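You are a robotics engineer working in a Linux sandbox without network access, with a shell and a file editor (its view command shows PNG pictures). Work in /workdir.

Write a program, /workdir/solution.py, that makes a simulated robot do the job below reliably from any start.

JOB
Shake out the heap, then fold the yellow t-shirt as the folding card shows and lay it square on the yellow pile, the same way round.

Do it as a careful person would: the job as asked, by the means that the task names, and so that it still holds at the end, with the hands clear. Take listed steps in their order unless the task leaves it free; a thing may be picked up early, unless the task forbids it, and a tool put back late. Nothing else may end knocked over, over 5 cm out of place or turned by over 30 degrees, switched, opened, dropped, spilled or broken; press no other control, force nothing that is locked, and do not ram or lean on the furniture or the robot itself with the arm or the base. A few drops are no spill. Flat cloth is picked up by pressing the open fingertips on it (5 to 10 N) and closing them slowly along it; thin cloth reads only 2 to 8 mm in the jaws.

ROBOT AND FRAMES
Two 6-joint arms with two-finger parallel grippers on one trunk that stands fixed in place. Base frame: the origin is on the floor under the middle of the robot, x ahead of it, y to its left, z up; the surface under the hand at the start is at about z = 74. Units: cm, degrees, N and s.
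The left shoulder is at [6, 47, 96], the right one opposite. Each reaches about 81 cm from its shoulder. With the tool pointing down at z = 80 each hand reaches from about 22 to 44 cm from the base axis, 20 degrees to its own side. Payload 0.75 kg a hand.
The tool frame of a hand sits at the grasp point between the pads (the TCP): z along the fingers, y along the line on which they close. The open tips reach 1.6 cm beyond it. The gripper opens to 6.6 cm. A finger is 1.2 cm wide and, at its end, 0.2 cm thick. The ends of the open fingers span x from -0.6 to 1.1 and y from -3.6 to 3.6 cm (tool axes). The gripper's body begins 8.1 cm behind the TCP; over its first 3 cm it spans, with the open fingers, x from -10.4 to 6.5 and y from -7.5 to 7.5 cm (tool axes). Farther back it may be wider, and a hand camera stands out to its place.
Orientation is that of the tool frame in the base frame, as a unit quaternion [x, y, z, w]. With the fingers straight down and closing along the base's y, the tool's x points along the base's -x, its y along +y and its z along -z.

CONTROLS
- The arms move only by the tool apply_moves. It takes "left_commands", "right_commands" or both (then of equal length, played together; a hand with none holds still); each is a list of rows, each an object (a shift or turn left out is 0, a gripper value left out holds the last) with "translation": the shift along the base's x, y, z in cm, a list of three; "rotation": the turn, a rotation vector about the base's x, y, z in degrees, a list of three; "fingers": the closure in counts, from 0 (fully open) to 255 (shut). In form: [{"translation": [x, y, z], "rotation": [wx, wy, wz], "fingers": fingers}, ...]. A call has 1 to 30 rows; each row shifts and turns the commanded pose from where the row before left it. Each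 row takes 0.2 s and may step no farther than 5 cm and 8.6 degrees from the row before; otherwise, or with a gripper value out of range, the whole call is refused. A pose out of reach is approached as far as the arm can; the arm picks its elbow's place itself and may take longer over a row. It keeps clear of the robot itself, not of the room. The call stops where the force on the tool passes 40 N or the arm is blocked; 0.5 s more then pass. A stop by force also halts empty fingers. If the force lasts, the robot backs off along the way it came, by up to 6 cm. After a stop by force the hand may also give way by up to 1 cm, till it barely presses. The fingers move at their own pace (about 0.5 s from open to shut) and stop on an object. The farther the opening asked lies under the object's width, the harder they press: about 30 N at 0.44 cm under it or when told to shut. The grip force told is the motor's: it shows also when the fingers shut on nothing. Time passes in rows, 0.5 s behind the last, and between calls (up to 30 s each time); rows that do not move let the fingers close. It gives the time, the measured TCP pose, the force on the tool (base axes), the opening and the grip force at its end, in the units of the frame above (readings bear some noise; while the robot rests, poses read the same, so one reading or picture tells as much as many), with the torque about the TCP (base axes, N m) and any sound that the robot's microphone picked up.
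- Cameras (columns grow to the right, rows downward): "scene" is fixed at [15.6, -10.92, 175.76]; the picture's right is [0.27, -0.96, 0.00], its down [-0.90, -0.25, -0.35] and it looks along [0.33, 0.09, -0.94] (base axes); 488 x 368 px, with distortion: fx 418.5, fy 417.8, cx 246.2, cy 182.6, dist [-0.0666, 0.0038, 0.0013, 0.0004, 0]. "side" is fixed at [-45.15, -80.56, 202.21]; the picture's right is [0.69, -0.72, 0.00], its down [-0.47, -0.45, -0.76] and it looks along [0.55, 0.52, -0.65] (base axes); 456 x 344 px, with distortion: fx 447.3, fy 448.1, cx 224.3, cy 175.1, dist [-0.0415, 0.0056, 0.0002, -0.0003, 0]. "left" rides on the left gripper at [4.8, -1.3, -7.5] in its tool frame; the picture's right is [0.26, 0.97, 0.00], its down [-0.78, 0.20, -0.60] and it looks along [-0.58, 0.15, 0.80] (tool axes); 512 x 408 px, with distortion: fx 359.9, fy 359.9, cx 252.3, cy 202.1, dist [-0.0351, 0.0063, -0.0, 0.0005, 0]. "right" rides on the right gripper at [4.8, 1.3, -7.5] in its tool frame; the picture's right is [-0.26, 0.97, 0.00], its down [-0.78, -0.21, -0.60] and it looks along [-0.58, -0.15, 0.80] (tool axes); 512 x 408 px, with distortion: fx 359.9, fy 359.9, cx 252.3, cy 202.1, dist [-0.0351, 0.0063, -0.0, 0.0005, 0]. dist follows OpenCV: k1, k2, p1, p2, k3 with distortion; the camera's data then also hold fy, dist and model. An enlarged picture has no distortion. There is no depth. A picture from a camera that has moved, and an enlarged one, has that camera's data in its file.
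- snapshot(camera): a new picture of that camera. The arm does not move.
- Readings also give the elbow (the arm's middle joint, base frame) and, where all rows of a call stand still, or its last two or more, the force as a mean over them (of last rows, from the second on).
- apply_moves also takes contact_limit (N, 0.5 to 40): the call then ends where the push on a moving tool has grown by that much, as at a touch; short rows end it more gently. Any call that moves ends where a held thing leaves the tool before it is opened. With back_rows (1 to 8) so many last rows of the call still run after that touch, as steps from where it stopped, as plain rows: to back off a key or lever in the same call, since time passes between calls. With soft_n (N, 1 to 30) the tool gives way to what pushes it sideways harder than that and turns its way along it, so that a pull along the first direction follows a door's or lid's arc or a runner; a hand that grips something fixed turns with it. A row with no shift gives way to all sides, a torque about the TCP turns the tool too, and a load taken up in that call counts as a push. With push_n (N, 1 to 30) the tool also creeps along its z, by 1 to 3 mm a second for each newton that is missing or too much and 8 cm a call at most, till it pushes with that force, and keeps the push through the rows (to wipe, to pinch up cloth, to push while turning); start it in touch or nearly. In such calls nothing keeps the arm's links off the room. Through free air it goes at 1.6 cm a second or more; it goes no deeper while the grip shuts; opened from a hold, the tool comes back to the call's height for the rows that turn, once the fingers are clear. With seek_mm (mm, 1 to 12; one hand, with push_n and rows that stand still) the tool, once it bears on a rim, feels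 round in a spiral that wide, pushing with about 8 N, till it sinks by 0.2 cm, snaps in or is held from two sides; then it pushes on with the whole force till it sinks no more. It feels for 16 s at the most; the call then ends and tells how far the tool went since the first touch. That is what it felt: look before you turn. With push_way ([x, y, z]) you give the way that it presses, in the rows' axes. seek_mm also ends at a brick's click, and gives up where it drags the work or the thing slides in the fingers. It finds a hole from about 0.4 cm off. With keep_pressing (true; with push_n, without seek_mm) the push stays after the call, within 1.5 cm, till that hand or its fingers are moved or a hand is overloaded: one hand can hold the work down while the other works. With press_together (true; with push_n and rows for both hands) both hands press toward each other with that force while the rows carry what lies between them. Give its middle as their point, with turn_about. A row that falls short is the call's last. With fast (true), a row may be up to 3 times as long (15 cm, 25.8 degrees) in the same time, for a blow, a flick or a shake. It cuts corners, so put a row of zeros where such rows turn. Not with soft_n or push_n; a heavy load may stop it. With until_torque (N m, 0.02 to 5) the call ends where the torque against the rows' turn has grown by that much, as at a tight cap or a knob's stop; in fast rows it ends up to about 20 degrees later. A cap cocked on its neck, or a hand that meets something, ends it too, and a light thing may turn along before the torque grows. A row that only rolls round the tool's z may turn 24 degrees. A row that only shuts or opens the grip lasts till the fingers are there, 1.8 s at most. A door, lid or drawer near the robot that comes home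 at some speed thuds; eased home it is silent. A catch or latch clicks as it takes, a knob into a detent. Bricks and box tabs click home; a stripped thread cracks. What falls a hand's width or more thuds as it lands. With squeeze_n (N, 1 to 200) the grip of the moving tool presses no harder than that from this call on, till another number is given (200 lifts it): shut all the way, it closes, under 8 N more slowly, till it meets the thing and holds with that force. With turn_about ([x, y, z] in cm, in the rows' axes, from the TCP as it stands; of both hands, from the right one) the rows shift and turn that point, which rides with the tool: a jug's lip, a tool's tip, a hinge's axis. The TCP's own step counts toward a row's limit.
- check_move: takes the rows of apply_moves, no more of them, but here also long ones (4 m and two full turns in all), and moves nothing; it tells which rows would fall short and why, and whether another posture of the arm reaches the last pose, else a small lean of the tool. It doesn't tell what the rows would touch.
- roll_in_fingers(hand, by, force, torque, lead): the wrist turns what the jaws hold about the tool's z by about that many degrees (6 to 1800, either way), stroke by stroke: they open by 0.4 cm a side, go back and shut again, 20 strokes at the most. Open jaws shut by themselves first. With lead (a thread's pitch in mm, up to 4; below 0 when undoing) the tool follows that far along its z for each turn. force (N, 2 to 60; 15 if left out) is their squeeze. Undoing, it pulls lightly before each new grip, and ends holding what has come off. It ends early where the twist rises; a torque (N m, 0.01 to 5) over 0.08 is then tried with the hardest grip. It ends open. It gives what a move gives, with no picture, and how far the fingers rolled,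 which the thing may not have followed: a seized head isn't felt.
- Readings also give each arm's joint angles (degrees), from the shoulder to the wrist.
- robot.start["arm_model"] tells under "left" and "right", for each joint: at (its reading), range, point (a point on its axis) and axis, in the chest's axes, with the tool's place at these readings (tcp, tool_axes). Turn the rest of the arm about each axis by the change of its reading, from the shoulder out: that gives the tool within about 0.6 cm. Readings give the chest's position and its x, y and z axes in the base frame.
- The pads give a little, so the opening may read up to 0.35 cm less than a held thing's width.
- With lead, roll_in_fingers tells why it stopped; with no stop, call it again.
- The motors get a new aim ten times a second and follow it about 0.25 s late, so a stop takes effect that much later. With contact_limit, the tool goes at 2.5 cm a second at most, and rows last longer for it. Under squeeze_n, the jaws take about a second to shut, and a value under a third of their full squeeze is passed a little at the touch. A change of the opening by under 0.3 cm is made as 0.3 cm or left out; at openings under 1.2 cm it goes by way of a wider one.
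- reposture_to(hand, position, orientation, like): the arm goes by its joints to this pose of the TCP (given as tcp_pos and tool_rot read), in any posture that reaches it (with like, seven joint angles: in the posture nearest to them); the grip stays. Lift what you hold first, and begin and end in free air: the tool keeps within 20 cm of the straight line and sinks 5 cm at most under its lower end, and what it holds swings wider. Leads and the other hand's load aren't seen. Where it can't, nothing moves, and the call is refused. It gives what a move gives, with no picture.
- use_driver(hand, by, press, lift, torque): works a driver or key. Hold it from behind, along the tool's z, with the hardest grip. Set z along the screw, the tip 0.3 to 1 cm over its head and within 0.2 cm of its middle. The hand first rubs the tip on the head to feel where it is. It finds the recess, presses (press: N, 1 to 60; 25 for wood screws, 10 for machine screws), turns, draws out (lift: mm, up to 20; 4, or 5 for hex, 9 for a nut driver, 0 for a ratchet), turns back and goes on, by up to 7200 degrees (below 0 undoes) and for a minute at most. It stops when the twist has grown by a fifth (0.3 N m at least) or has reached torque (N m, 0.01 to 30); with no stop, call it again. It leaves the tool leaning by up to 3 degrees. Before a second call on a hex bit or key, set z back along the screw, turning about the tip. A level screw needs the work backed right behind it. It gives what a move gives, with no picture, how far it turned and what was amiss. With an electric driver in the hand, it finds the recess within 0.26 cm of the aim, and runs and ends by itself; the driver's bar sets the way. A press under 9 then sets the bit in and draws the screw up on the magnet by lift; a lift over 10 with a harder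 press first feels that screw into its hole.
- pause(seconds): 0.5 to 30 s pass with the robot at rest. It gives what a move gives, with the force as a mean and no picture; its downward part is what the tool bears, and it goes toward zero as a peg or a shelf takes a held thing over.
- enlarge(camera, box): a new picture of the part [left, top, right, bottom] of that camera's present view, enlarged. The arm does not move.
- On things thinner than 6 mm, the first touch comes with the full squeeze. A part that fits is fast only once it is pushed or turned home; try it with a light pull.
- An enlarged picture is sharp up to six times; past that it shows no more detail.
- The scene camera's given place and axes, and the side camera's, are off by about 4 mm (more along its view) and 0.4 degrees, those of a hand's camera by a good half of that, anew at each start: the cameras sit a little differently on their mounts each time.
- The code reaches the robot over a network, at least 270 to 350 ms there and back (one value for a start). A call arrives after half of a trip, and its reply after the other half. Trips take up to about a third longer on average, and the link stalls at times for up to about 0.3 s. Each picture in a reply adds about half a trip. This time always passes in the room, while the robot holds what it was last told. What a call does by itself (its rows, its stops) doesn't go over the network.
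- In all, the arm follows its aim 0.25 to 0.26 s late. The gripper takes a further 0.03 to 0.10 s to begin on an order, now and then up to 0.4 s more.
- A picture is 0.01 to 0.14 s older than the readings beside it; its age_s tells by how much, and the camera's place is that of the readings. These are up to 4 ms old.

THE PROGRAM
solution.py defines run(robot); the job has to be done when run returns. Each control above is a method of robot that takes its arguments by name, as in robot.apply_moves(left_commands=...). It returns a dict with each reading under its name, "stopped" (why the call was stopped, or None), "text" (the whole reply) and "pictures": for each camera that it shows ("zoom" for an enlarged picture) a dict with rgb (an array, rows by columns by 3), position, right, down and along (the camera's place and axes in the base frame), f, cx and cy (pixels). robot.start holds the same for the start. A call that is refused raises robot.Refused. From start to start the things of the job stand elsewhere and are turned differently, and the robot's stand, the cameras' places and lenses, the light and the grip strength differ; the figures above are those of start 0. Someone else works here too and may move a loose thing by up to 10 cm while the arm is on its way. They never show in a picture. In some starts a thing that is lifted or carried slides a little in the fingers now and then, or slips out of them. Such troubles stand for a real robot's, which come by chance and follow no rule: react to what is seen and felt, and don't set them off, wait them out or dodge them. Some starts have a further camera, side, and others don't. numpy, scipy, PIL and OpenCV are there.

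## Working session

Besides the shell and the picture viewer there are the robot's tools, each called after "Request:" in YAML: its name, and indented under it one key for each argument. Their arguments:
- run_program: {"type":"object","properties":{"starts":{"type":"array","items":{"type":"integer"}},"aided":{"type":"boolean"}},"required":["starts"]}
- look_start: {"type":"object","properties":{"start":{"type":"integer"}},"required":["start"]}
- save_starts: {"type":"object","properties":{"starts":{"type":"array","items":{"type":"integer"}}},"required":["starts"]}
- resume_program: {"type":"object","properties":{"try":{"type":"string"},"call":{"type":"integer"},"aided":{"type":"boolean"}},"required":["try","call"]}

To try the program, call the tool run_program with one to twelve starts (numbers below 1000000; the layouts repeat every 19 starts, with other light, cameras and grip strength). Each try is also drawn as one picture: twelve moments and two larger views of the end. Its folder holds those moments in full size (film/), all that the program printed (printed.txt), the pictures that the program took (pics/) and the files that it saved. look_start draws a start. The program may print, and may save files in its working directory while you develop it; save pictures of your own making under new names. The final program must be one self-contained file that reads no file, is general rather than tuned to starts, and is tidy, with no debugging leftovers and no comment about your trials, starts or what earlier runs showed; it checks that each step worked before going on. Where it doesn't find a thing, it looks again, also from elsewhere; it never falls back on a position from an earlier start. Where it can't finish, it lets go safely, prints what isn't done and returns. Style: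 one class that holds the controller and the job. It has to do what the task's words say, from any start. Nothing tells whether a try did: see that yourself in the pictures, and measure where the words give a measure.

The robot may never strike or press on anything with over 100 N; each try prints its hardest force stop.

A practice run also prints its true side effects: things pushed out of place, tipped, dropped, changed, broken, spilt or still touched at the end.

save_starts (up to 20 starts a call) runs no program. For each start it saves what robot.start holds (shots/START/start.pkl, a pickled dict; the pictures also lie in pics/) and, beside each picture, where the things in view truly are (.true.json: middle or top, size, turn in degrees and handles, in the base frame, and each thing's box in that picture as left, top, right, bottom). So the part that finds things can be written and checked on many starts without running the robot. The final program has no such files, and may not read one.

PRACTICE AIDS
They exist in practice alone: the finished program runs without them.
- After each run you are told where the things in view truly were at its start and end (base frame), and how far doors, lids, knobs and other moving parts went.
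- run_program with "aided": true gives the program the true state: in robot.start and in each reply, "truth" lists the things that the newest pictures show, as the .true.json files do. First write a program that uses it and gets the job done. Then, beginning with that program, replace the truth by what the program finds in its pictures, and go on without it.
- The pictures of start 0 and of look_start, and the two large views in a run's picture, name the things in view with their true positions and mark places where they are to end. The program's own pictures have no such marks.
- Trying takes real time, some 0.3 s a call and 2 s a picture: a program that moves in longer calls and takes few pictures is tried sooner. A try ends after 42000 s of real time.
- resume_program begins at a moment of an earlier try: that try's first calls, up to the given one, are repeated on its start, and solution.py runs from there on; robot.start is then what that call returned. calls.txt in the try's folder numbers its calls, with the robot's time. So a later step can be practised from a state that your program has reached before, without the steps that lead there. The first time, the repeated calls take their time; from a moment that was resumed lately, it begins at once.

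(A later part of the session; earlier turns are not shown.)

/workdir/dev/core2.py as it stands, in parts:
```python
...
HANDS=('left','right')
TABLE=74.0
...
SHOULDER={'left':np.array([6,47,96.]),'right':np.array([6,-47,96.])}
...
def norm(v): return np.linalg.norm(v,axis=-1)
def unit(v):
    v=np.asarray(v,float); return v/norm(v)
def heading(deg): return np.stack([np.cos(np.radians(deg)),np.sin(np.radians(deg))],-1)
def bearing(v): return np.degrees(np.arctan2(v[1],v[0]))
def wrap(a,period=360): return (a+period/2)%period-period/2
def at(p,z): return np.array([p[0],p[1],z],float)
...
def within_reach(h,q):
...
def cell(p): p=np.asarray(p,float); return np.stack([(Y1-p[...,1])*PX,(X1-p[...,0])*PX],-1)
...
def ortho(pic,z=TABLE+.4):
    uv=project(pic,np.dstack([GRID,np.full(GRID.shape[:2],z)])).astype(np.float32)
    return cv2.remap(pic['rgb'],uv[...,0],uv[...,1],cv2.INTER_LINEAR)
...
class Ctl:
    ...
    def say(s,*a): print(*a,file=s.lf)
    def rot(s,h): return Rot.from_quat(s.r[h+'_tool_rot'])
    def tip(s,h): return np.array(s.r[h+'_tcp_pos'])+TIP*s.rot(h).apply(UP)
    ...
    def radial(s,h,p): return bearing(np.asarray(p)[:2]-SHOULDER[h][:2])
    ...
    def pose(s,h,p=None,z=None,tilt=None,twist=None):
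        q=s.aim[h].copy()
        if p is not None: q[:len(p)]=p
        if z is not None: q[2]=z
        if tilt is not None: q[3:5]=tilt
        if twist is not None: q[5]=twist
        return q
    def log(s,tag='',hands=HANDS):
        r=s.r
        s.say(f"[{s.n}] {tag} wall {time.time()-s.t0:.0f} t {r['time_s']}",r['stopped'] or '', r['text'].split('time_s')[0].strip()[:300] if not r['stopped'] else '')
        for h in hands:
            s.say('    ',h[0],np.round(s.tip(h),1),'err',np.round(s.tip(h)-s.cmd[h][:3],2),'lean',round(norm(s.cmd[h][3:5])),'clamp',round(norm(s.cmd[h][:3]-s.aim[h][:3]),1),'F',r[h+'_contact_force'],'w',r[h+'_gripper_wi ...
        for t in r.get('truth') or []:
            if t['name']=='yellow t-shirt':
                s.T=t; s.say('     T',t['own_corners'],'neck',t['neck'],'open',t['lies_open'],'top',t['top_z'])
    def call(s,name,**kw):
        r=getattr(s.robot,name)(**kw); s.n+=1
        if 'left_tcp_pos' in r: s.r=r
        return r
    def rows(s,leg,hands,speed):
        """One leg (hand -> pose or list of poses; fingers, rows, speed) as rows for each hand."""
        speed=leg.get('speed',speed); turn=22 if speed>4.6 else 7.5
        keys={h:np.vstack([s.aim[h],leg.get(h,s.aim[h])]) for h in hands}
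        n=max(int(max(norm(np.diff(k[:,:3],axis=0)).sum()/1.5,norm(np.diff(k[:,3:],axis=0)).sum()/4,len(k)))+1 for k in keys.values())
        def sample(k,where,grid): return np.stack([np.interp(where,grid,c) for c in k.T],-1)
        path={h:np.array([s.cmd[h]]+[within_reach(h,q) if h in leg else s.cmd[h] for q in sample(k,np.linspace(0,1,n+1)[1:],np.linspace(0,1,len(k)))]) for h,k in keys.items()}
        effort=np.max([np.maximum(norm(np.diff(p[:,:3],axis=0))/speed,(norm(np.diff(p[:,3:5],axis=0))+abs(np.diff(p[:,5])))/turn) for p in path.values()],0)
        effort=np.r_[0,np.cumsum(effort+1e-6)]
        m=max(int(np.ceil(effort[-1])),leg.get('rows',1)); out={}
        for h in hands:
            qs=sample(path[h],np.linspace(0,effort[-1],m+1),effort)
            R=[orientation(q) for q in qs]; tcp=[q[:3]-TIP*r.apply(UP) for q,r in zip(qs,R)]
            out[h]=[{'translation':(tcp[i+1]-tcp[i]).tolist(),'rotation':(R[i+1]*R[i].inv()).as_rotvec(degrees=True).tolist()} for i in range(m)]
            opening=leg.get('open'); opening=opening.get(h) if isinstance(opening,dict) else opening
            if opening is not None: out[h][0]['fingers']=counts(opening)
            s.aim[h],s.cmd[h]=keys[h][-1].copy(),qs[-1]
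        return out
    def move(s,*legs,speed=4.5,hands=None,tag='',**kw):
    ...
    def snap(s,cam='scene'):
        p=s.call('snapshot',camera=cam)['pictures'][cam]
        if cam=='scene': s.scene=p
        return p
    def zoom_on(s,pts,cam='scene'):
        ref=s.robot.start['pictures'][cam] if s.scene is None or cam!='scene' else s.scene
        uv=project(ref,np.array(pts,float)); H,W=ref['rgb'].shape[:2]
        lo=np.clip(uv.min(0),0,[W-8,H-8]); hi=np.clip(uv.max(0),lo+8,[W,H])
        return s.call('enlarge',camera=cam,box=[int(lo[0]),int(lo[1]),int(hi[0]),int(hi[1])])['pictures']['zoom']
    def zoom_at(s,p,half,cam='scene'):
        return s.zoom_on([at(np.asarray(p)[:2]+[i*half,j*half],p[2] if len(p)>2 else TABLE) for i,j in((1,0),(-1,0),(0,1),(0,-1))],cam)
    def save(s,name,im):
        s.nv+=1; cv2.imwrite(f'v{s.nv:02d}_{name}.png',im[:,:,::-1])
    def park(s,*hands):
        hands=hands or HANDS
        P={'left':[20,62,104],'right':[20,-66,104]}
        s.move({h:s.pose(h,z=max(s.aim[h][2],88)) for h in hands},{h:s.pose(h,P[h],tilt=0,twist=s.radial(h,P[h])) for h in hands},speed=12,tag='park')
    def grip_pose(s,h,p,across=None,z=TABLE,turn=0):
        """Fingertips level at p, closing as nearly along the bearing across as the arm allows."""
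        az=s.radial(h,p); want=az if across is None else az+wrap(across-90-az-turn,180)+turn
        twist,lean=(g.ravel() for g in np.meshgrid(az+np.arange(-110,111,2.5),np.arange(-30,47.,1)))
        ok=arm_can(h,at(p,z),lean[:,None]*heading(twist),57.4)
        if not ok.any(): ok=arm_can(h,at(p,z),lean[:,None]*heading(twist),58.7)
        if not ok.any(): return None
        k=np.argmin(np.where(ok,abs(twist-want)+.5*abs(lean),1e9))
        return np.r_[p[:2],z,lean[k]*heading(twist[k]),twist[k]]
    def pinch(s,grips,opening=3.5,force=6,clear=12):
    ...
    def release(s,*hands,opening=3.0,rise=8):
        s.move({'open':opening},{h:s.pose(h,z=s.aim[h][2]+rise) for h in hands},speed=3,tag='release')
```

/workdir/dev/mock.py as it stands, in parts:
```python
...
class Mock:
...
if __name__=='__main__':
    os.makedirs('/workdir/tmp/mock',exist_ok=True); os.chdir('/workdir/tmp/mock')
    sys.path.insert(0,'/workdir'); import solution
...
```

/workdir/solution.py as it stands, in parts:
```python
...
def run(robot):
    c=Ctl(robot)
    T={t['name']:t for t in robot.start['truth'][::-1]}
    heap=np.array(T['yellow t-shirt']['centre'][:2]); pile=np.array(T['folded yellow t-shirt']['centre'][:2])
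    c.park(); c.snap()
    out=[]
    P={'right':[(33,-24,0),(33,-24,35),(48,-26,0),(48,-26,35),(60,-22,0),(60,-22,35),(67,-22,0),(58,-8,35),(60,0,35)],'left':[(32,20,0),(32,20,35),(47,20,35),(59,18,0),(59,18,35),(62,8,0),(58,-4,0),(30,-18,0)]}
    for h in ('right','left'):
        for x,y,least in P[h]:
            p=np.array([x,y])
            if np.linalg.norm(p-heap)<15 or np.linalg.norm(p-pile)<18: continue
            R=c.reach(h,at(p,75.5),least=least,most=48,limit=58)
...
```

```bash
cd /workdir && cat > dev/e5.py <<'E'
LAY={0:(25,-52.6),1:(25,-52.6),2:(25,-52.6),3:(25,-52.6),4:(20,-47.6),5:(25,-42.6),6:(25,-52.6),7:(30,-37.6),8:(20,-47.6),9:(30,-57.6),10:(20,-47.6),11:(25,-62.6),12:(20,-37.6),14:(30,-57.6),15:(20,-47.6),16:(25,-42.6),17:(20,-47.6),18:(25,-42.6)}
def rigid(A,B):
    a,b=A.mean(0),B.mean(0); A=A-a; B=B-b
    th=np.arctan2((A[:,0]*B[:,1]-A[:,1]*B[:,0]).sum(),(A*B).sum()); R=np.array([[np.cos(th),-np.sin(th)],[np.sin(th),np.cos(th)]])
    return R,b-R@a,norm(A@R.T-B)
class Exp(Ctl):
    def C(s,i): return np.array(s.T['own_corners'][i])
    def look(s,name,side=False):
        pic=s.zoom_on([[18,s.yl+12,74],[18,s.box-6,74],[78,s.yl+12,74],[78,s.box-6,74]])
        im=ortho(pic).copy()
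        for i,c in enumerate([(0,160,0),(0,90,0),(0,255,255),(0,120,255)]): cv2.circle(im,tuple(int(v) for v in cell(s.C(i)[:2])),4,c,1)
        cv2.circle(im,tuple(int(v) for v in cell(s.T['neck'][:2])),4,(255,255,255),1)
        s.save(name,im); s.say('  look',name,s.n,s.T['corners'])
        if side: s.snap('side')
        return pic
    def carry(s,h,p,tilt=0):
        az=s.radial(h,p); return s.pose(h,p,tilt=tilt,twist=np.clip(s.aim[h][5],az-70,az+70))
    def shake(s,hands,amp=12,n=2):
        top={h:s.aim[h].copy() for h in hands}; low={h:top[h]-[0,0,amp,0,0,0] for h in hands}
        s.move(*[low,{},top,{}]*n,speed=14,tag='shake')
    def take(s,grips,**kw):
        """grips: hand -> (corner xy, interior direction, inset)"""
        for k in range(3):
            G={}
            for h,(p,u,inset) in grips.items():
                g=s.grip_pose(h,p[:2]+unit(u[:2])*(inset+.8*k),bearing(u))
                if g is None: s.say('!! unreachable',h,p); return False
                G[h]=g
            s.say('  grips',{h:np.round(g,1).tolist() for h,g in G.items()})
            mode=s.mode
            if k: s.mode=0
            miss=s.pinch(G,**kw); s.mode=mode
            if not miss: return True
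            s.say('!! miss',miss); s.release(*miss); grips={h:grips[h] for h in miss}
        return False
    def near(s,h,i): return norm(s.C(i)-s.tip(h))<6
    def unfold(s):
        mid=np.array(s.T['centre'][:2]); S=2 if not s.cycle else int(2+(s.C(3)[2]>s.C(2)[2]+.3))
        H,S2=S-2,5-S
        if not s.take({'right':(s.C(S),mid-s.C(S)[:2],2.0)}): return False
        x=max(40,s.edge+14); y0=min(s.pile_edge-4,10); y1=max(y0-50,s.box+3)
        s.move({'right':s.pose('right',z=82),'speed':4},{'right':s.carry('right',[41,-15,142])},speed=10,tag='lift')
        if not s.near('right',S): s.say('!! not S')
        s.shake(['right'])
        s.move({'right':s.carry('right',[x,y0,132]),'speed':7},{},{'right':s.pose('right',z=125)},{'right':s.carry('right',[x,y1,TABLE+15+(50-y0+y1)])},tag='line')
        s.look('line')
        if not s.take({'left':(s.C(H),s.tip('right')-s.C(H),1.8)}): return False
        yl=min(s.pile_edge-3,8); D=51
        def both(x,z,zr=None,yr=yl-D): return {'left':s.carry('left',[x,yl,z]),'right':s.carry('right',[x,yr,zr or z])}
        s.move({'left':s.pose('left',z=80),'speed':3},both(44,100),both(46,124),speed=8,tag='raise')
        s.shake(HANDS)
        s.snap('side')
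        s.move(both(60,112),both(s.edge+14,88,90),both(s.edge+3,77,80,max(yl-D+2,s.box+3)),tag='diag')
        s.release('right'); s.park('right'); s.look('diag')
        s.S2,s.H=S2,H
        if s.C(S2)[0]<s.edge+26 or not s.near('left',H):
            s.say('!! diag failed'); s.release('left'); s.park('left'); return False
        inner=(s.C(S)+s.C(H))/2-s.C(S2)
        return s.take({'right':(s.C(S2),inner,1.8)})
    def side_lay(s,tau,drag=3):
        n,a=heading(s.psi),heading(s.psi-90); O=s.hem+36*a
        w=-n*np.cos(np.radians(tau))-a*np.sin(np.radians(tau))
        G={'right':O-23.3*n-.8*a,'left':O-13.8*n-34.0*a}; low=w@(O+26*n); gap=norm(G['right']-G['left'])
        def stage(s0,lift=0,back=0):
            P={}
            for h in HANDS:
                d=w@G[h]-s0; P[h]=at(G[h]-w*(max(d,0)+drag*(1-(s0-low)/50)-back),TABLE+1.2+max(d,0)+lift)
            lim=s.card-3
            L=P['left'].copy(); L[0]=min(L[0],lim); L=within_reach('left',s.carry('left',L))[:3]
            R=P['right']; R=within_reach('right',s.carry('right',R))[:3]
            if R[0]<23: R[2]+=23-R[0]; R[0]=23
            v=R-L
            if norm(v)>gap: R[1]=L[1]-np.sqrt(gap**2-v[0]**2-v[2]**2)
            return {'left':s.carry('left',L),'right':s.carry('right',R)}
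        top=stage(low,14,22)
        s.move({h:s.pose(h,z=s.aim[h][2]+5) for h in HANDS},top,speed=7,tag='hold')
        s.shake(HANDS)
        s.snap('side'); s.snap()
        path=[stage(s0) for s0 in np.arange(low,w@G['right']+1,2.)]
        s.move(stage(low,2),{'rows':2},{h:[p[h] for p in path] for h in HANDS},speed=4,tag='sidelay')
        s.look('side',True)
    def frame(s,far):
        A=np.array([[16,-36.3],[26,0],[0,9],[-16,-36.3]]); B=np.array([s.C(far-2+(1 if far==2 else -1))[:2],s.C(far)[:2],s.T['neck'][:2],s.C(far-2)[:2]])
        R,t,res=rigid(A*[1,-1],B); s.say('  fit',np.round(t,1),round(bearing(R[:,0]),1),np.round(res,1))
        return t,R[:,0],-R[:,1],res.max()
    def fold_side(s,O,n,a,sign,F=10.4):
        legs={}
        for h,(u,v) in{'right':(23.3,-.8),'left':(13.8,-34.2)}.items():
            end=at(O+sign*(2*F+.4-u)*n+v*a,TABLE+1.6); q0=s.aim[h]; q1=s.carry(h,end,tilt=sign*s.flean*n)
            t=np.linspace(0,np.pi,12)[1:,None]
            legs[h]=q0+(q1-q0)*(1-np.cos(t))/2+np.sin(t)*[0,0,.55*(u-F)+1,0,0,0]
        s.move(legs,speed=3,tag='fold')
        s.release(*HANDS); s.park()
    def go(s):
        start=int(os.getcwd().split('start')[-1]) if 'start' in os.getcwd() else 0
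        s.edge,s.box=LAY[start%19]; s.box+=3.1
        s.mode,tau,s.flean,opening,drag=VAR.get(start,(0,0,30,3.5,3))
        s.park(); r=s.call('snapshot',camera='scene'); s.scene=r['pictures']['scene']
        T={t['name']:t for t in s.robot.start['truth'][::-1]}; T.update({t['name']:t for t in s.r['truth'][::-1]})
        pl=T['folded yellow t-shirt']; pc=np.array(pl['centre'][:2]); c=heading(pl['yaw']+90)
        s.pile_edge=pc[1]-12.2*abs(c[1])-10.8*abs(c[0]); s.card={4:60,17:60,12:64}.get(start%19,66)
        s.yl=max(s.box+49.5,min(s.pile_edge-6.5,6)); s.psi=10; s.hem=np.array([max(41,s.edge+14),s.yl])
        s.say('var',VAR.get(start),'pile',pc,pl['yaw'],'hem',s.hem)
        s.zoom_at(at(pc,78),18); s.zoom_at(s.T['centre'],20)
        cal=[]
        for h,P,tl in(('right',[50,-25,92],60),('left',[48,8,92],-60)):
            s.move({h:s.pose(h,P,tilt=[0,tl],twist=s.radial(h,P)),'open':0},speed=12,tag='cal')
            cal.append((h,s.tip(h),s.r[h+'_tool_rot'],s.zoom_at(s.tip(h),9))); s.park(h)
        pickle.dump(cal,open('cal.pkl','wb'))
        for s.cycle in range(2):
            if s.unfold(): break
            s.release(*HANDS); s.park()
        else: return
        far=5-s.S2
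        for k in range(2):
            s.side_lay(tau,drag)
            O,n,a,err=s.frame(far)
            if err<3: break
        else: return
        s.fold_side(O,n,a,-1); s.look('fold1')
        if not s.take({'right':(s.C(far),-n-.5*a,1.8),'left':(s.C(3-far),a-n,1.9)},opening=opening): return
        s.fold_side(O,n,a,1); s.look('fold2',True)
        if not s.take({'right':(O-36.3*a,a,1.0)},opening=opening): return
        q0=s.aim['right']; q1=s.pose('right',at(O+9.8*a,TABLE+2),tilt=-20*a)
        t=np.linspace(0,np.pi,20)[1:,None]
        s.move({'right':q0+(q1-q0)*(1-np.cos(t))/2+np.sin(t)*[0,0,11,0,0,0]},speed=3.5,tag='hemfold')
        s.release('right'); s.park('right'); s.look('fold3',True)
        e=s.edge_of(O,n,a)
        d=(2-e[1])/-a[1]
        if not s.take({'right':(e,a,1.0)},opening=opening): return
        g=s.grip_pose('right',s.aim['right'][:2]-d*a,bearing(a),turn=0); g[2]=TABLE+1
        s.move({'right':s.pose('right',z=TABLE+1.5)},{'right':g},speed=3.5,tag='drag')
        s.release('right'); s.park('right'); s.look('drag')
        e=s.edge_of(O,n,a)
        if not s.take({'left':(e,a,1.0)},opening=opening): return
        tw=s.aim['left'][5]+wrap(bearing(c)-bearing(-a))
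        end=pc-(12.2-2.3)*c
        s.move({'left':s.pose('left',z=78),'speed':2},{'left':s.pose('left',z=106,tilt=0)},{'left':s.pose('left',end+25*c,twist=tw)},speed=3.5,tag='hang')
        s.zoom_at(at(s.tip('left'),92),22); s.zoom_at(at(s.tip('left'),92),22,'side')
        s.move({'left':s.pose('left',z=78.1+23.5)},{'left':s.pose('left',at(end,78.1+1.8),tilt=15*c)},speed=3,tag='place')
        s.release('left'); s.park('left')
        pic=s.zoom_at(at(pc,78),20); s.save('end',ortho(pic,79)); s.zoom_at(at(pc,78),20,'side'); s.log('end'); s.say(s.T)
    def edge_of(s,O,n,a):
        K=np.array(s.T['corners'])[:,:2]; K=K[np.argsort(K@a)]; return K[:2].mean(0)
VAR={0:(0,0,30,3.5,3),1:(1,8,30,3.5,3),3:(2,0,0,3.5,3),4:(0,8,0,2.5,3),5:(1,0,30,2.5,3),26:(2,8,30,2.5,3),9:(0,0,0,3.5,0),11:(1,0,0,2.5,6),12:(2,0,30,3.5,6),14:(0,8,30,2.5,6),16:(1,8,0,3.5,0),17:(2,0,30,2.5,0)}
def run(robot):
    Exp(robot).go()
E
cat dev/core2.py dev/e5.py > solution.py
python3 - <<'E'
import re
s=open('/workdir/dev/mock.py').read()
s=s.replace("os.makedirs('/workdir/tmp/mock',exist_ok=True); os.chdir('/workdir/tmp/mock')","d='/workdir/tmp/mock/start'+sys.argv[1]; os.makedirs(d,exist_ok=True); os.chdir(d)")
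open('/workdir/dev/mock.py','w').write(s)
E
cat > tmp/m5.py <<'E'
import sys,os; sys.path[:0]=['/workdir','/workdir/dev']
import mock,solution,numpy as np
from solution import *
st=int(sys.argv[1]); d=f'/workdir/tmp/mock/start{st}'; os.makedirs(d,exist_ok=True); os.chdir(d)
class E(Exp):
    fake=None
    def log(s,*a,**k):
        Exp.log(s,*a,**k)
        if s.fake: s.T=dict(s.T,**s.fake)
    def near(s,*a): return True
    def look(s,name,side=False):
        n,a=heading(s.psi),heading(s.psi-90); O=s.hem+36*a
        P=lambda u,v: list(O+u*n+v*a)+[74]
        if name=='line': s.fake={'own_corners':[[40,-2,74]]*4}
        if name=='diag': s.fake={'own_corners':[[s.edge+3,5,74],[40,-20,74],[s.edge+3,-45,74],[s.edge+36,-12,74]]}
        if name=='side': s.fake={'own_corners':[P(-16,-36),P(16,-36),P(26,0),P(-26,0)],'neck':P(0,9)}
        if name=='fold3': s.fake['corners']=[P(-10,-12),P(10,-12),P(10,12),P(-10,12)]
        if name=='drag': s.fake['corners']=[P(-10,-34),P(10,-34),P(10,-10),P(-10,-10)]
        s.T=dict(s.T,**s.fake)
E(mock.Mock(st)).go()
E
time python3 tmp/m5.py 0; grep -v "  T " tmp/mock/start0/log.txt | sed 's/err.*lean/lean/; s/F \[.*//' | cut -c1-150
```

```text
[1] park wall 0 t 2.1  
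     l [ 20.  62. 104.] lean 0 clamp 0.0 
     r [ 20. -66. 104.] lean 0 clamp 0.0 
var (0, 0, 30, 3.5, 3) pile [40.5 24.6] -85.0 hem [41  6]
[5] cal wall 0 t 4.4  
     r [ 50. -25.  92.] lean 60 clamp 0.0 
[7] park wall 0 t 6.9  
     r [ 20. -66. 104.] lean 0 clamp 0.0 
[8] cal wall 0 t 9.2  
     l [48.  8. 92.] lean 60 clamp 0.0 
[10] park wall 0 t 11.7  
     l [ 20.  62. 104.] lean 0 clamp 0.0 
  grips {'right': [42.8, -0.7, 74.0, 11.7, -2.8, -13.5]}
[11] over wall 0 t 14.8  
     r [42.8 -0.7 75.8] lean 12 clamp 0.0 
[12] pinch0 wall 0 t 18.1  
     r [42.8 -0.7 74.9] lean 12 clamp 0.0 
[13] lift wall 0 t 20.8  
     r [ 41.  -15.  142.6] lean 76 clamp 0.0 
[14] shake wall 0 t 24.1  
     r [ 41.  -15.  142.6] lean 76 clamp 0.0 
[15] line wall 0 t 30.0  
     r [ 40.  -41.2  89.6] lean 0 clamp 0.0 
  grips {'left': [40.0, -3.8, 74.0, 20.0, -0.4, -1.2]}
[16] over wall 0 t 32.9  
     l [40.  -3.8 75.8] lean 20 clamp 0.0 
[17] pinch0 wall 0 t 36.2  
     l [40.  -3.8 74.9] lean 20 clamp 0.0 
[18] raise wall 0 t 38.9  
     l [ 46.    8.  124.6] lean 50 clamp 0.0 
     r [ 46.  -43.  124.6] lean 23 clamp 0.0 
[19] shake wall 0 t 42.2  
     l [ 46.    8.  124.6] lean 50 clamp 0.0 
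     r [ 46.  -43.  124.6] lean 23 clamp 0.0 
[21] diag wall 0 t 46.9  
     l [28.   8.  77.6] lean 0 clamp 0.0 
     r [ 28.  -41.   80.6] lean 0 clamp 0.0 
[22] release wall 0 t 48.6  
     r [ 28.  -41.   88.6] lean 0 clamp 0.0 
[23] park wall 0 t 50.3  
     r [ 20.  -66.  104.6] lean 0 clamp 0.0 
  grips {'right': [59.3, -12.4, 74.0, 1.3, 36.0, 88.0]}
[24] over wall 0 t 53.8  
     r [ 59.2 -12.4  76.4] lean 36 clamp 0.0 
[25] pinch0 wall 0 t 57.1  
     r [ 59.3 -12.4  74.9] lean 36 clamp 0.0 
[26] hold wall 0 t 60.0  
     l [ 48.2   5.2 129.6] lean 67 clamp 0.0 
     r [ 54.  -27.5 139.1] lean 74 clamp 0.0 
[27] shake wall 0 t 63.3  
     l [ 48.2   5.2 129.6] lean 67 clamp 0.0 
     r [ 54.  -27.5 139.1] lean 74 clamp 0.0 
[31] sidelay wall 0 t 71.3  
     l [27.8  1.6 75.8] lean 0 clamp 0.0 
     r [ 24.2 -32.7  75.8] lean 0 clamp 0.0 
  fit [ 47.3 -29.6] 10.1 [0.2 0.1 0.2 0.1]
[32] fold wall 0 t 74.4  
     l [34.   2.8 76.2] lean 30 clamp 0.0 
     r [ 49.2 -28.5  76.2] lean 30 clamp 0.0 
[33] release wall 0 t 76.1  
     l [34.   2.8 84.2] lean 30 clamp 0.0 
     r [ 49.2 -28.5  84.2] lean 29 clamp 0.0 
[34] park wall 0 t 78.8  
     l [ 20.   62.  104.6] lean 0 clamp 0.0 
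     r [ 20.  -66.  104.6] lean 0 clamp 0.0 
  grips {'right': [71.1, -24.4, 74.0, 27.0, 37.3, 54.1], 'left': [55.7, 7.2, 74.0, 14.1, -9.4, -33.7]}
[35] over wall 0 t 82.1  
     l [55.7  7.2 76.4] lean 17 clamp 0.0 
     r [ 71.1 -24.4  76.4] lean 46 clamp 0.0 
[36] pinch0 wall 0 t 85.4  
     l [55.7  7.2 74.9] lean 17 clamp 0.0 
     r [ 71.1 -24.4  74.9] lean 46 clamp 0.0 
[37] fold wall 0 t 88.7  
     l [48.6  5.4 76.2] lean 30 clamp 0.0 
     r [ 45.1 -29.2  76.2] lean 23 clamp 0.0 
[38] release wall 0 t 90.4  
     l [48.6  5.4 84.2] lean 30 clamp 0.0 
     r [ 45.1 -29.2  84.2] lean 30 clamp 0.0 
[39] park wall 0 t 92.9  
     l [ 20.   62.  104.6] lean 0 clamp 0.0 
     r [ 20.  -66.  104.6] lean 0 clamp 0.0 
  grips {'right': [41.1, 5.1, 74.0, 22.6, 4.4, 11.0]}
[40] over wall 0 t 96.0  
     r [41.1  5.1 76.4] lean 23 clamp 0.0 
[41] pinch0 wall 0 t 99.3  
     r [41.1  5.1 74.9] lean 23 clamp 0.0 
[42] hemfold wall 0 t 103.4  
     r [ 49.  -39.3  76.6] lean 20 clamp 0.0 
[43] release wall 0 t 105.1  
     r [ 49.  -39.3  84.6] lean 20 clamp 0.0 
[44] park wall 0 t 107.0  
     r [ 20.  -66.  104.6] lean 0 clamp 0.0 
  grips {'right': [45.3, -18.6, 74.0, 0.0, 0.0, 10.8]}
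[45] over wall 0 t 109.7  
     r [ 45.3 -18.6  76.4] lean 0 clamp 0.0 
[46] pinch0 wall 0 t 113.0  
     r [ 45.3 -18.6  74.9] lean 0 clamp 0.0 
[47] drag wall 0 t 115.3  
     r [41.9  1.  75.6] lean 10 clamp 0.0 
[48] release wall 0 t 117.0  
     r [41.9  1.  83.6] lean 11 clamp 0.0 
[49] park wall 0 t 119.5  
     r [ 20.  -66.  104.6] lean 0 clamp 0.0 
  grips {'left': [41.5, 3.0, 74.0, 0.0, 0.0, 8.9]}
[50] over wall 0 t 122.4  
     l [41.5  3.  76.4] lean 0 clamp 0.0 
[51] pinch0 wall 0 t 125.7  
     l [41.5  3.  74.9] lean 0 clamp 0.0 
[52] hang wall 0 t 132.0  
     l [55.5 25.9 74.9] lean 0 clamp 0.0 
[55] place wall 0 t 137.3  
     l [30.6 23.7 80.5] lean 15 clamp 0.0 
[56] release wall 0 t 139.0  
     l [30.6 23.7 88.5] lean 15 clamp 0.0 
[57] park wall 0 t 141.5  
     l [ 20.   62.  104.6] lean 0 clamp 0.0 
[59] end wall 0 t 141.5  
     l [ 20.   62.  104.6] lean 0 clamp 0.0 
     r [ 20.  -66.  104.6] lean 0 clamp 0.0 
{'name': 'yellow t-shirt', 'centre': [40.8, -9.1, 77.5], 'corners': [[np.float64(31.49921882521178), np.float64(2.2939027173062776), 74], [np.float64(
real	0m0.997s
user	0m0.982s
sys	0m0.125s
```

```bash
cd /workdir && python3 - <<'E'
s=open('dev/core2.py').read()
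s=s.replace("""        q=s.aim[h].copy()
        if p is not None""","""        q=np.full(6,np.nan)
        if p is not None""")
s=s.replace("""        keys={h:np.vstack([s.aim[h],leg.get(h,s.aim[h])]) for h in hands}
""","""        keys={h:np.vstack([s.aim[h],leg.get(h,s.aim[h])]) for h in hands}
        keys={h:np.where(np.isnan(k),s.aim[h],k) for h,k in keys.items()}
""")
s=s.replace("def grip_pose(s,h,p,across=None,z=TABLE,turn=0):","def grip_pose(s,h,p,across=None,z=TABLE,turn=0,care=1):")
s=s.replace("abs(twist-want)+.5*abs(lean)","care*abs(twist-want)+.5*abs(lean)")
open('dev/core2.py','w').write(s)
s=open('dev/e5.py').read()
s=s.replace("(inset+.8*k),bearing(u))","(inset+.8*k),bearing(u),care=1 if inset<1.5 else .15)")
s=s.replace("q1=s.pose('right',at(O+9.8*a,TABLE+2),tilt=-20*a)","q1=s.pose('right',at(O+9.8*a,TABLE+2),tilt=-20*a,twist=q0[5])")
open('dev/e5.py','w').write(s)
E
cat dev/core2.py dev/e5.py > solution.py
for s in 0 12 26 9; do python3 tmp/m5.py $s; grep -v "  T " tmp/mock/start$s/log.txt | sed 's/err.*lean/lean/; s/F \[.*//' | cut -c1-150 | grep -E "grips|!!|clamp [1-9]|clamp 0\.[1-9]|var"; done;  grep -A1 -E "hang|place|sidelay|hold" tmp/mock/start0/log.txt | cut -c1-100
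```

```text
var (0, 0, 30, 3.5, 3) pile [40.5 24.6] -85.0 hem [41  6]
  grips {'right': [42.8, -0.7, 74.0, 9.0, -0.9, -6.0]}
  grips {'left': [40.0, -3.8, 74.0, 13.6, -3.3, -13.7]}
  grips {'right': [59.3, -12.4, 74.0, 7.9, 19.5, 68.0]}
  grips {'right': [71.1, -24.4, 74.0, 28.1, 20.9, 36.6], 'left': [55.7, 7.2, 74.0, 14.1, -9.4, -33.7]}
  grips {'right': [41.1, 5.1, 74.0, 22.6, 4.4, 11.0]}
  grips {'right': [45.3, -18.6, 74.0, 0.0, 0.0, 10.8]}
  grips {'left': [41.5, 3.0, 74.0, 0.0, 0.0, 8.9]}
var (2, 0, 30, 3.5, 6) pile [39.4 39.2] -90.0 hem [41. 15.]
!! unreachable right [42.  22.5 74.1]
!! unreachable right [42.  22.5 74.1]
var (2, 8, 30, 2.5, 3) pile [52.7 39.7] -100.0 hem [44. 15.]
!! unreachable right [45.7 17.9 74.1]
!! unreachable right [45.7 17.9 74.1]
var (0, 0, 0, 3.5, 0) pile [50.2 18.7] -83.0 hem [ 4.40000000e+01 -6.30442727e-03]
  grips {'right': [49.7, -2.4, 74.0, 17.8, 2.5, 8.1]}
  grips {'left': [40.2, -3.8, 74.0, 15.8, -2.4, -8.6]}
  grips {'right': [64.3, -12.4, 74.0, 20.7, 23.1, 48.2]}
  grips {'right': [74.1, -30.4, 74.0, 34.2, 18.7, 28.7], 'left': [58.7, 1.2, 74.0, 29.1, -21.2, -36.0]}
  grips {'right': [44.1, -0.9, 74.0, 8.9, 1.6, 10.4]}
  grips {'right': [48.3, -24.6, 74.0, 0.0, 0.0, 10.4]}
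  grips {'left': [44.5, -3.0, 74.0, 36.9, 3.3, 5.1]}
[26] hold wall 0 t 59.6  
     l [ 48.2   5.2 129.6] err [-0.   0.   0.6] lean 67 clamp 0.0 F [-0.9, -0.6, -0.8] w 0.3 0.0 q [
--
[31] sidelay wall 0 t 70.9  
     l [27.8  1.6 75.8] err [0.  0.  0.6] lean 0 clamp 0.0 F [-0.9, -0.6, -0.8] w 0.3 0.0 q [54 28  
--
[52] hang wall 0 t 130.6  
     l [ 55.5  25.9 106.6] err [-0.01  0.    0.6 ] lean 15 clamp 0.0 F [-0.9, -0.6, -0.8] w 0.3 0.0 
--
[55] place wall 0 t 134.3  
     l [30.6 23.7 80.5] err [-0.01  0.    0.6 ] lean 15 clamp 0.0 F [-0.9, -0.6, -0.8] w 0.3 0.0 q [
```

```bash
cd /workdir && python3 - <<'E'
s=open('dev/e5.py').read()
s=s.replace("""        if not s.take({'right':(s.C(S),mid""","""        if s.grip_pose('right',s.C(S)) is None or norm(s.C(S)[:2]-SHOULDER['right'][:2])>72:
            if not s.take({'left':(s.C(S),mid-s.C(S)[:2],2.0)}): return False
            x=max(38,s.edge+12)
            s.move({'left':s.pose('left',z=82),'speed':4},{'left':s.carry('left',[x,5,112])},{'left':s.carry('left',[x,-14,112])},{'left':s.carry('left',[x,-14,94])},{'left':s.carry('left',[x,3,76]),'speed':4},speed=7,tag='shift')
            s.release('left'); s.park('left'); s.look('shift'); mid=np.array(s.T['centre'][:2])
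        if not s.take({'right':(s.C(S),mid""")
s=s.replace("            if s.unfold(): break\n","            if s.unfold(): break\n            if time.time()-s.t0>1800: return\n")
open('dev/e5.py','w').write(s)
s=open('tmp/m5.py').read()
s=s.replace("        if name=='line'","        if name=='shift': s.fake={'own_corners':[[40,3,74]]*4}\n        if name=='line'")
open('tmp/m5.py','w').write(s)
E
cat dev/core2.py dev/e5.py > solution.py
for s in 0 1 3 4 5 26 9 11 12 14 16 17; do python3 tmp/m5.py $s; grep -v "  T " tmp/mock/start$s/log.txt | sed 's/err.*lean/lean/; s/F \[.*//' | cut -c1-150 | grep -E "!!|clamp [1-9]|clamp 0\.[1-9]|var| end "; done; grep grips tmp/mock/start12/log.txt
```

```text
var (0, 0, 30, 3.5, 3) pile [40.5 24.6] -85.0 hem [41  6]
[59] end wall 0 t 138.5  
var (1, 8, 30, 3.5, 3) pile [46.7 21.5] -80.0 hem [41.         2.2455685]
[59] end wall 0 t 129.3  
var (2, 0, 0, 3.5, 3) pile [40.7 22.7] -85.0 hem [41.         4.3777972]
[94] end wall 0 t 172.6  
var (0, 8, 0, 2.5, 3) pile [37.4 36.2] -85.0 hem [41  6]
[59] end wall 0 t 137.7  
var (1, 0, 30, 2.5, 3) pile [46.2 42.4] -90.0 hem [41. 10.]
[59] end wall 0 t 129.3  
var (2, 8, 30, 2.5, 3) pile [52.7 39.7] -100.0 hem [44. 15.]
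!! unreachable right [ 75.85633597 -15.93822649  74.        ]
var (0, 0, 0, 3.5, 0) pile [50.2 18.7] -83.0 hem [ 4.40000000e+01 -6.30442727e-03]
[59] end wall 0 t 138.9  
var (1, 0, 0, 2.5, 6) pile [44.8 21.5] -81.0 hem [41.          2.42446545]
[59] end wall 0 t 128.9  
var (2, 0, 30, 3.5, 6) pile [39.4 39.2] -90.0 hem [41. 15.]
[103] end wall 1 t 191.5  
var (0, 8, 30, 2.5, 6) pile [46.1 20.3] -83.0 hem [44.          1.59369557]
[58] end wall 0 t 136.2  
var (1, 8, 0, 3.5, 0) pile [44.1 31.8] -83.0 hem [41. 10.]
[64] end wall 0 t 142.8  
var (2, 0, 30, 2.5, 0) pile [38.4 34.9] -100.0 hem [41  6]
[94] end wall 0 t 172.2  
  grips {'left': [42.2, 20.5, 74.0, 0.0, 0.0, 6.3]}
  grips {'right': [40.7, 4.9, 74.0, 15.8, 6.2, 21.2]}
  grips {'left': [40.0, -3.8, 74.0, 13.6, -3.3, -13.7]}
  grips {'right': [54.3, -12.4, 74.0, 0.3, 9.0, 88.1]}
  grips {'right': [71.1, -15.4, 74.0, 39.5, 23.6, 30.9], 'left': [55.7, 16.2, 74.0, 2.5, -1.7, -34.3]}
  grips {'right': [41.1, 14.1, 74.0, 37.6, 26.5, 35.1]}
  grips {'right': [45.3, -9.6, 74.0, 0.0, 0.0, 11.0]}
  grips {'left': [41.5, 12.0, 74.0, 0.0, 0.0, 10.5]}
```

```bash
cd /workdir && sed -i 's/s.psi=10;/s.psi=10-max(0,s.yl-6)*.9;/' dev/e5.py && cat dev/core2.py dev/e5.py > solution.py && python3 tmp/m5.py 26 && grep -E '!!| end ' tmp/mock/start26/log.txt
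```

```text
[104] end wall 1 t 192.2  
```

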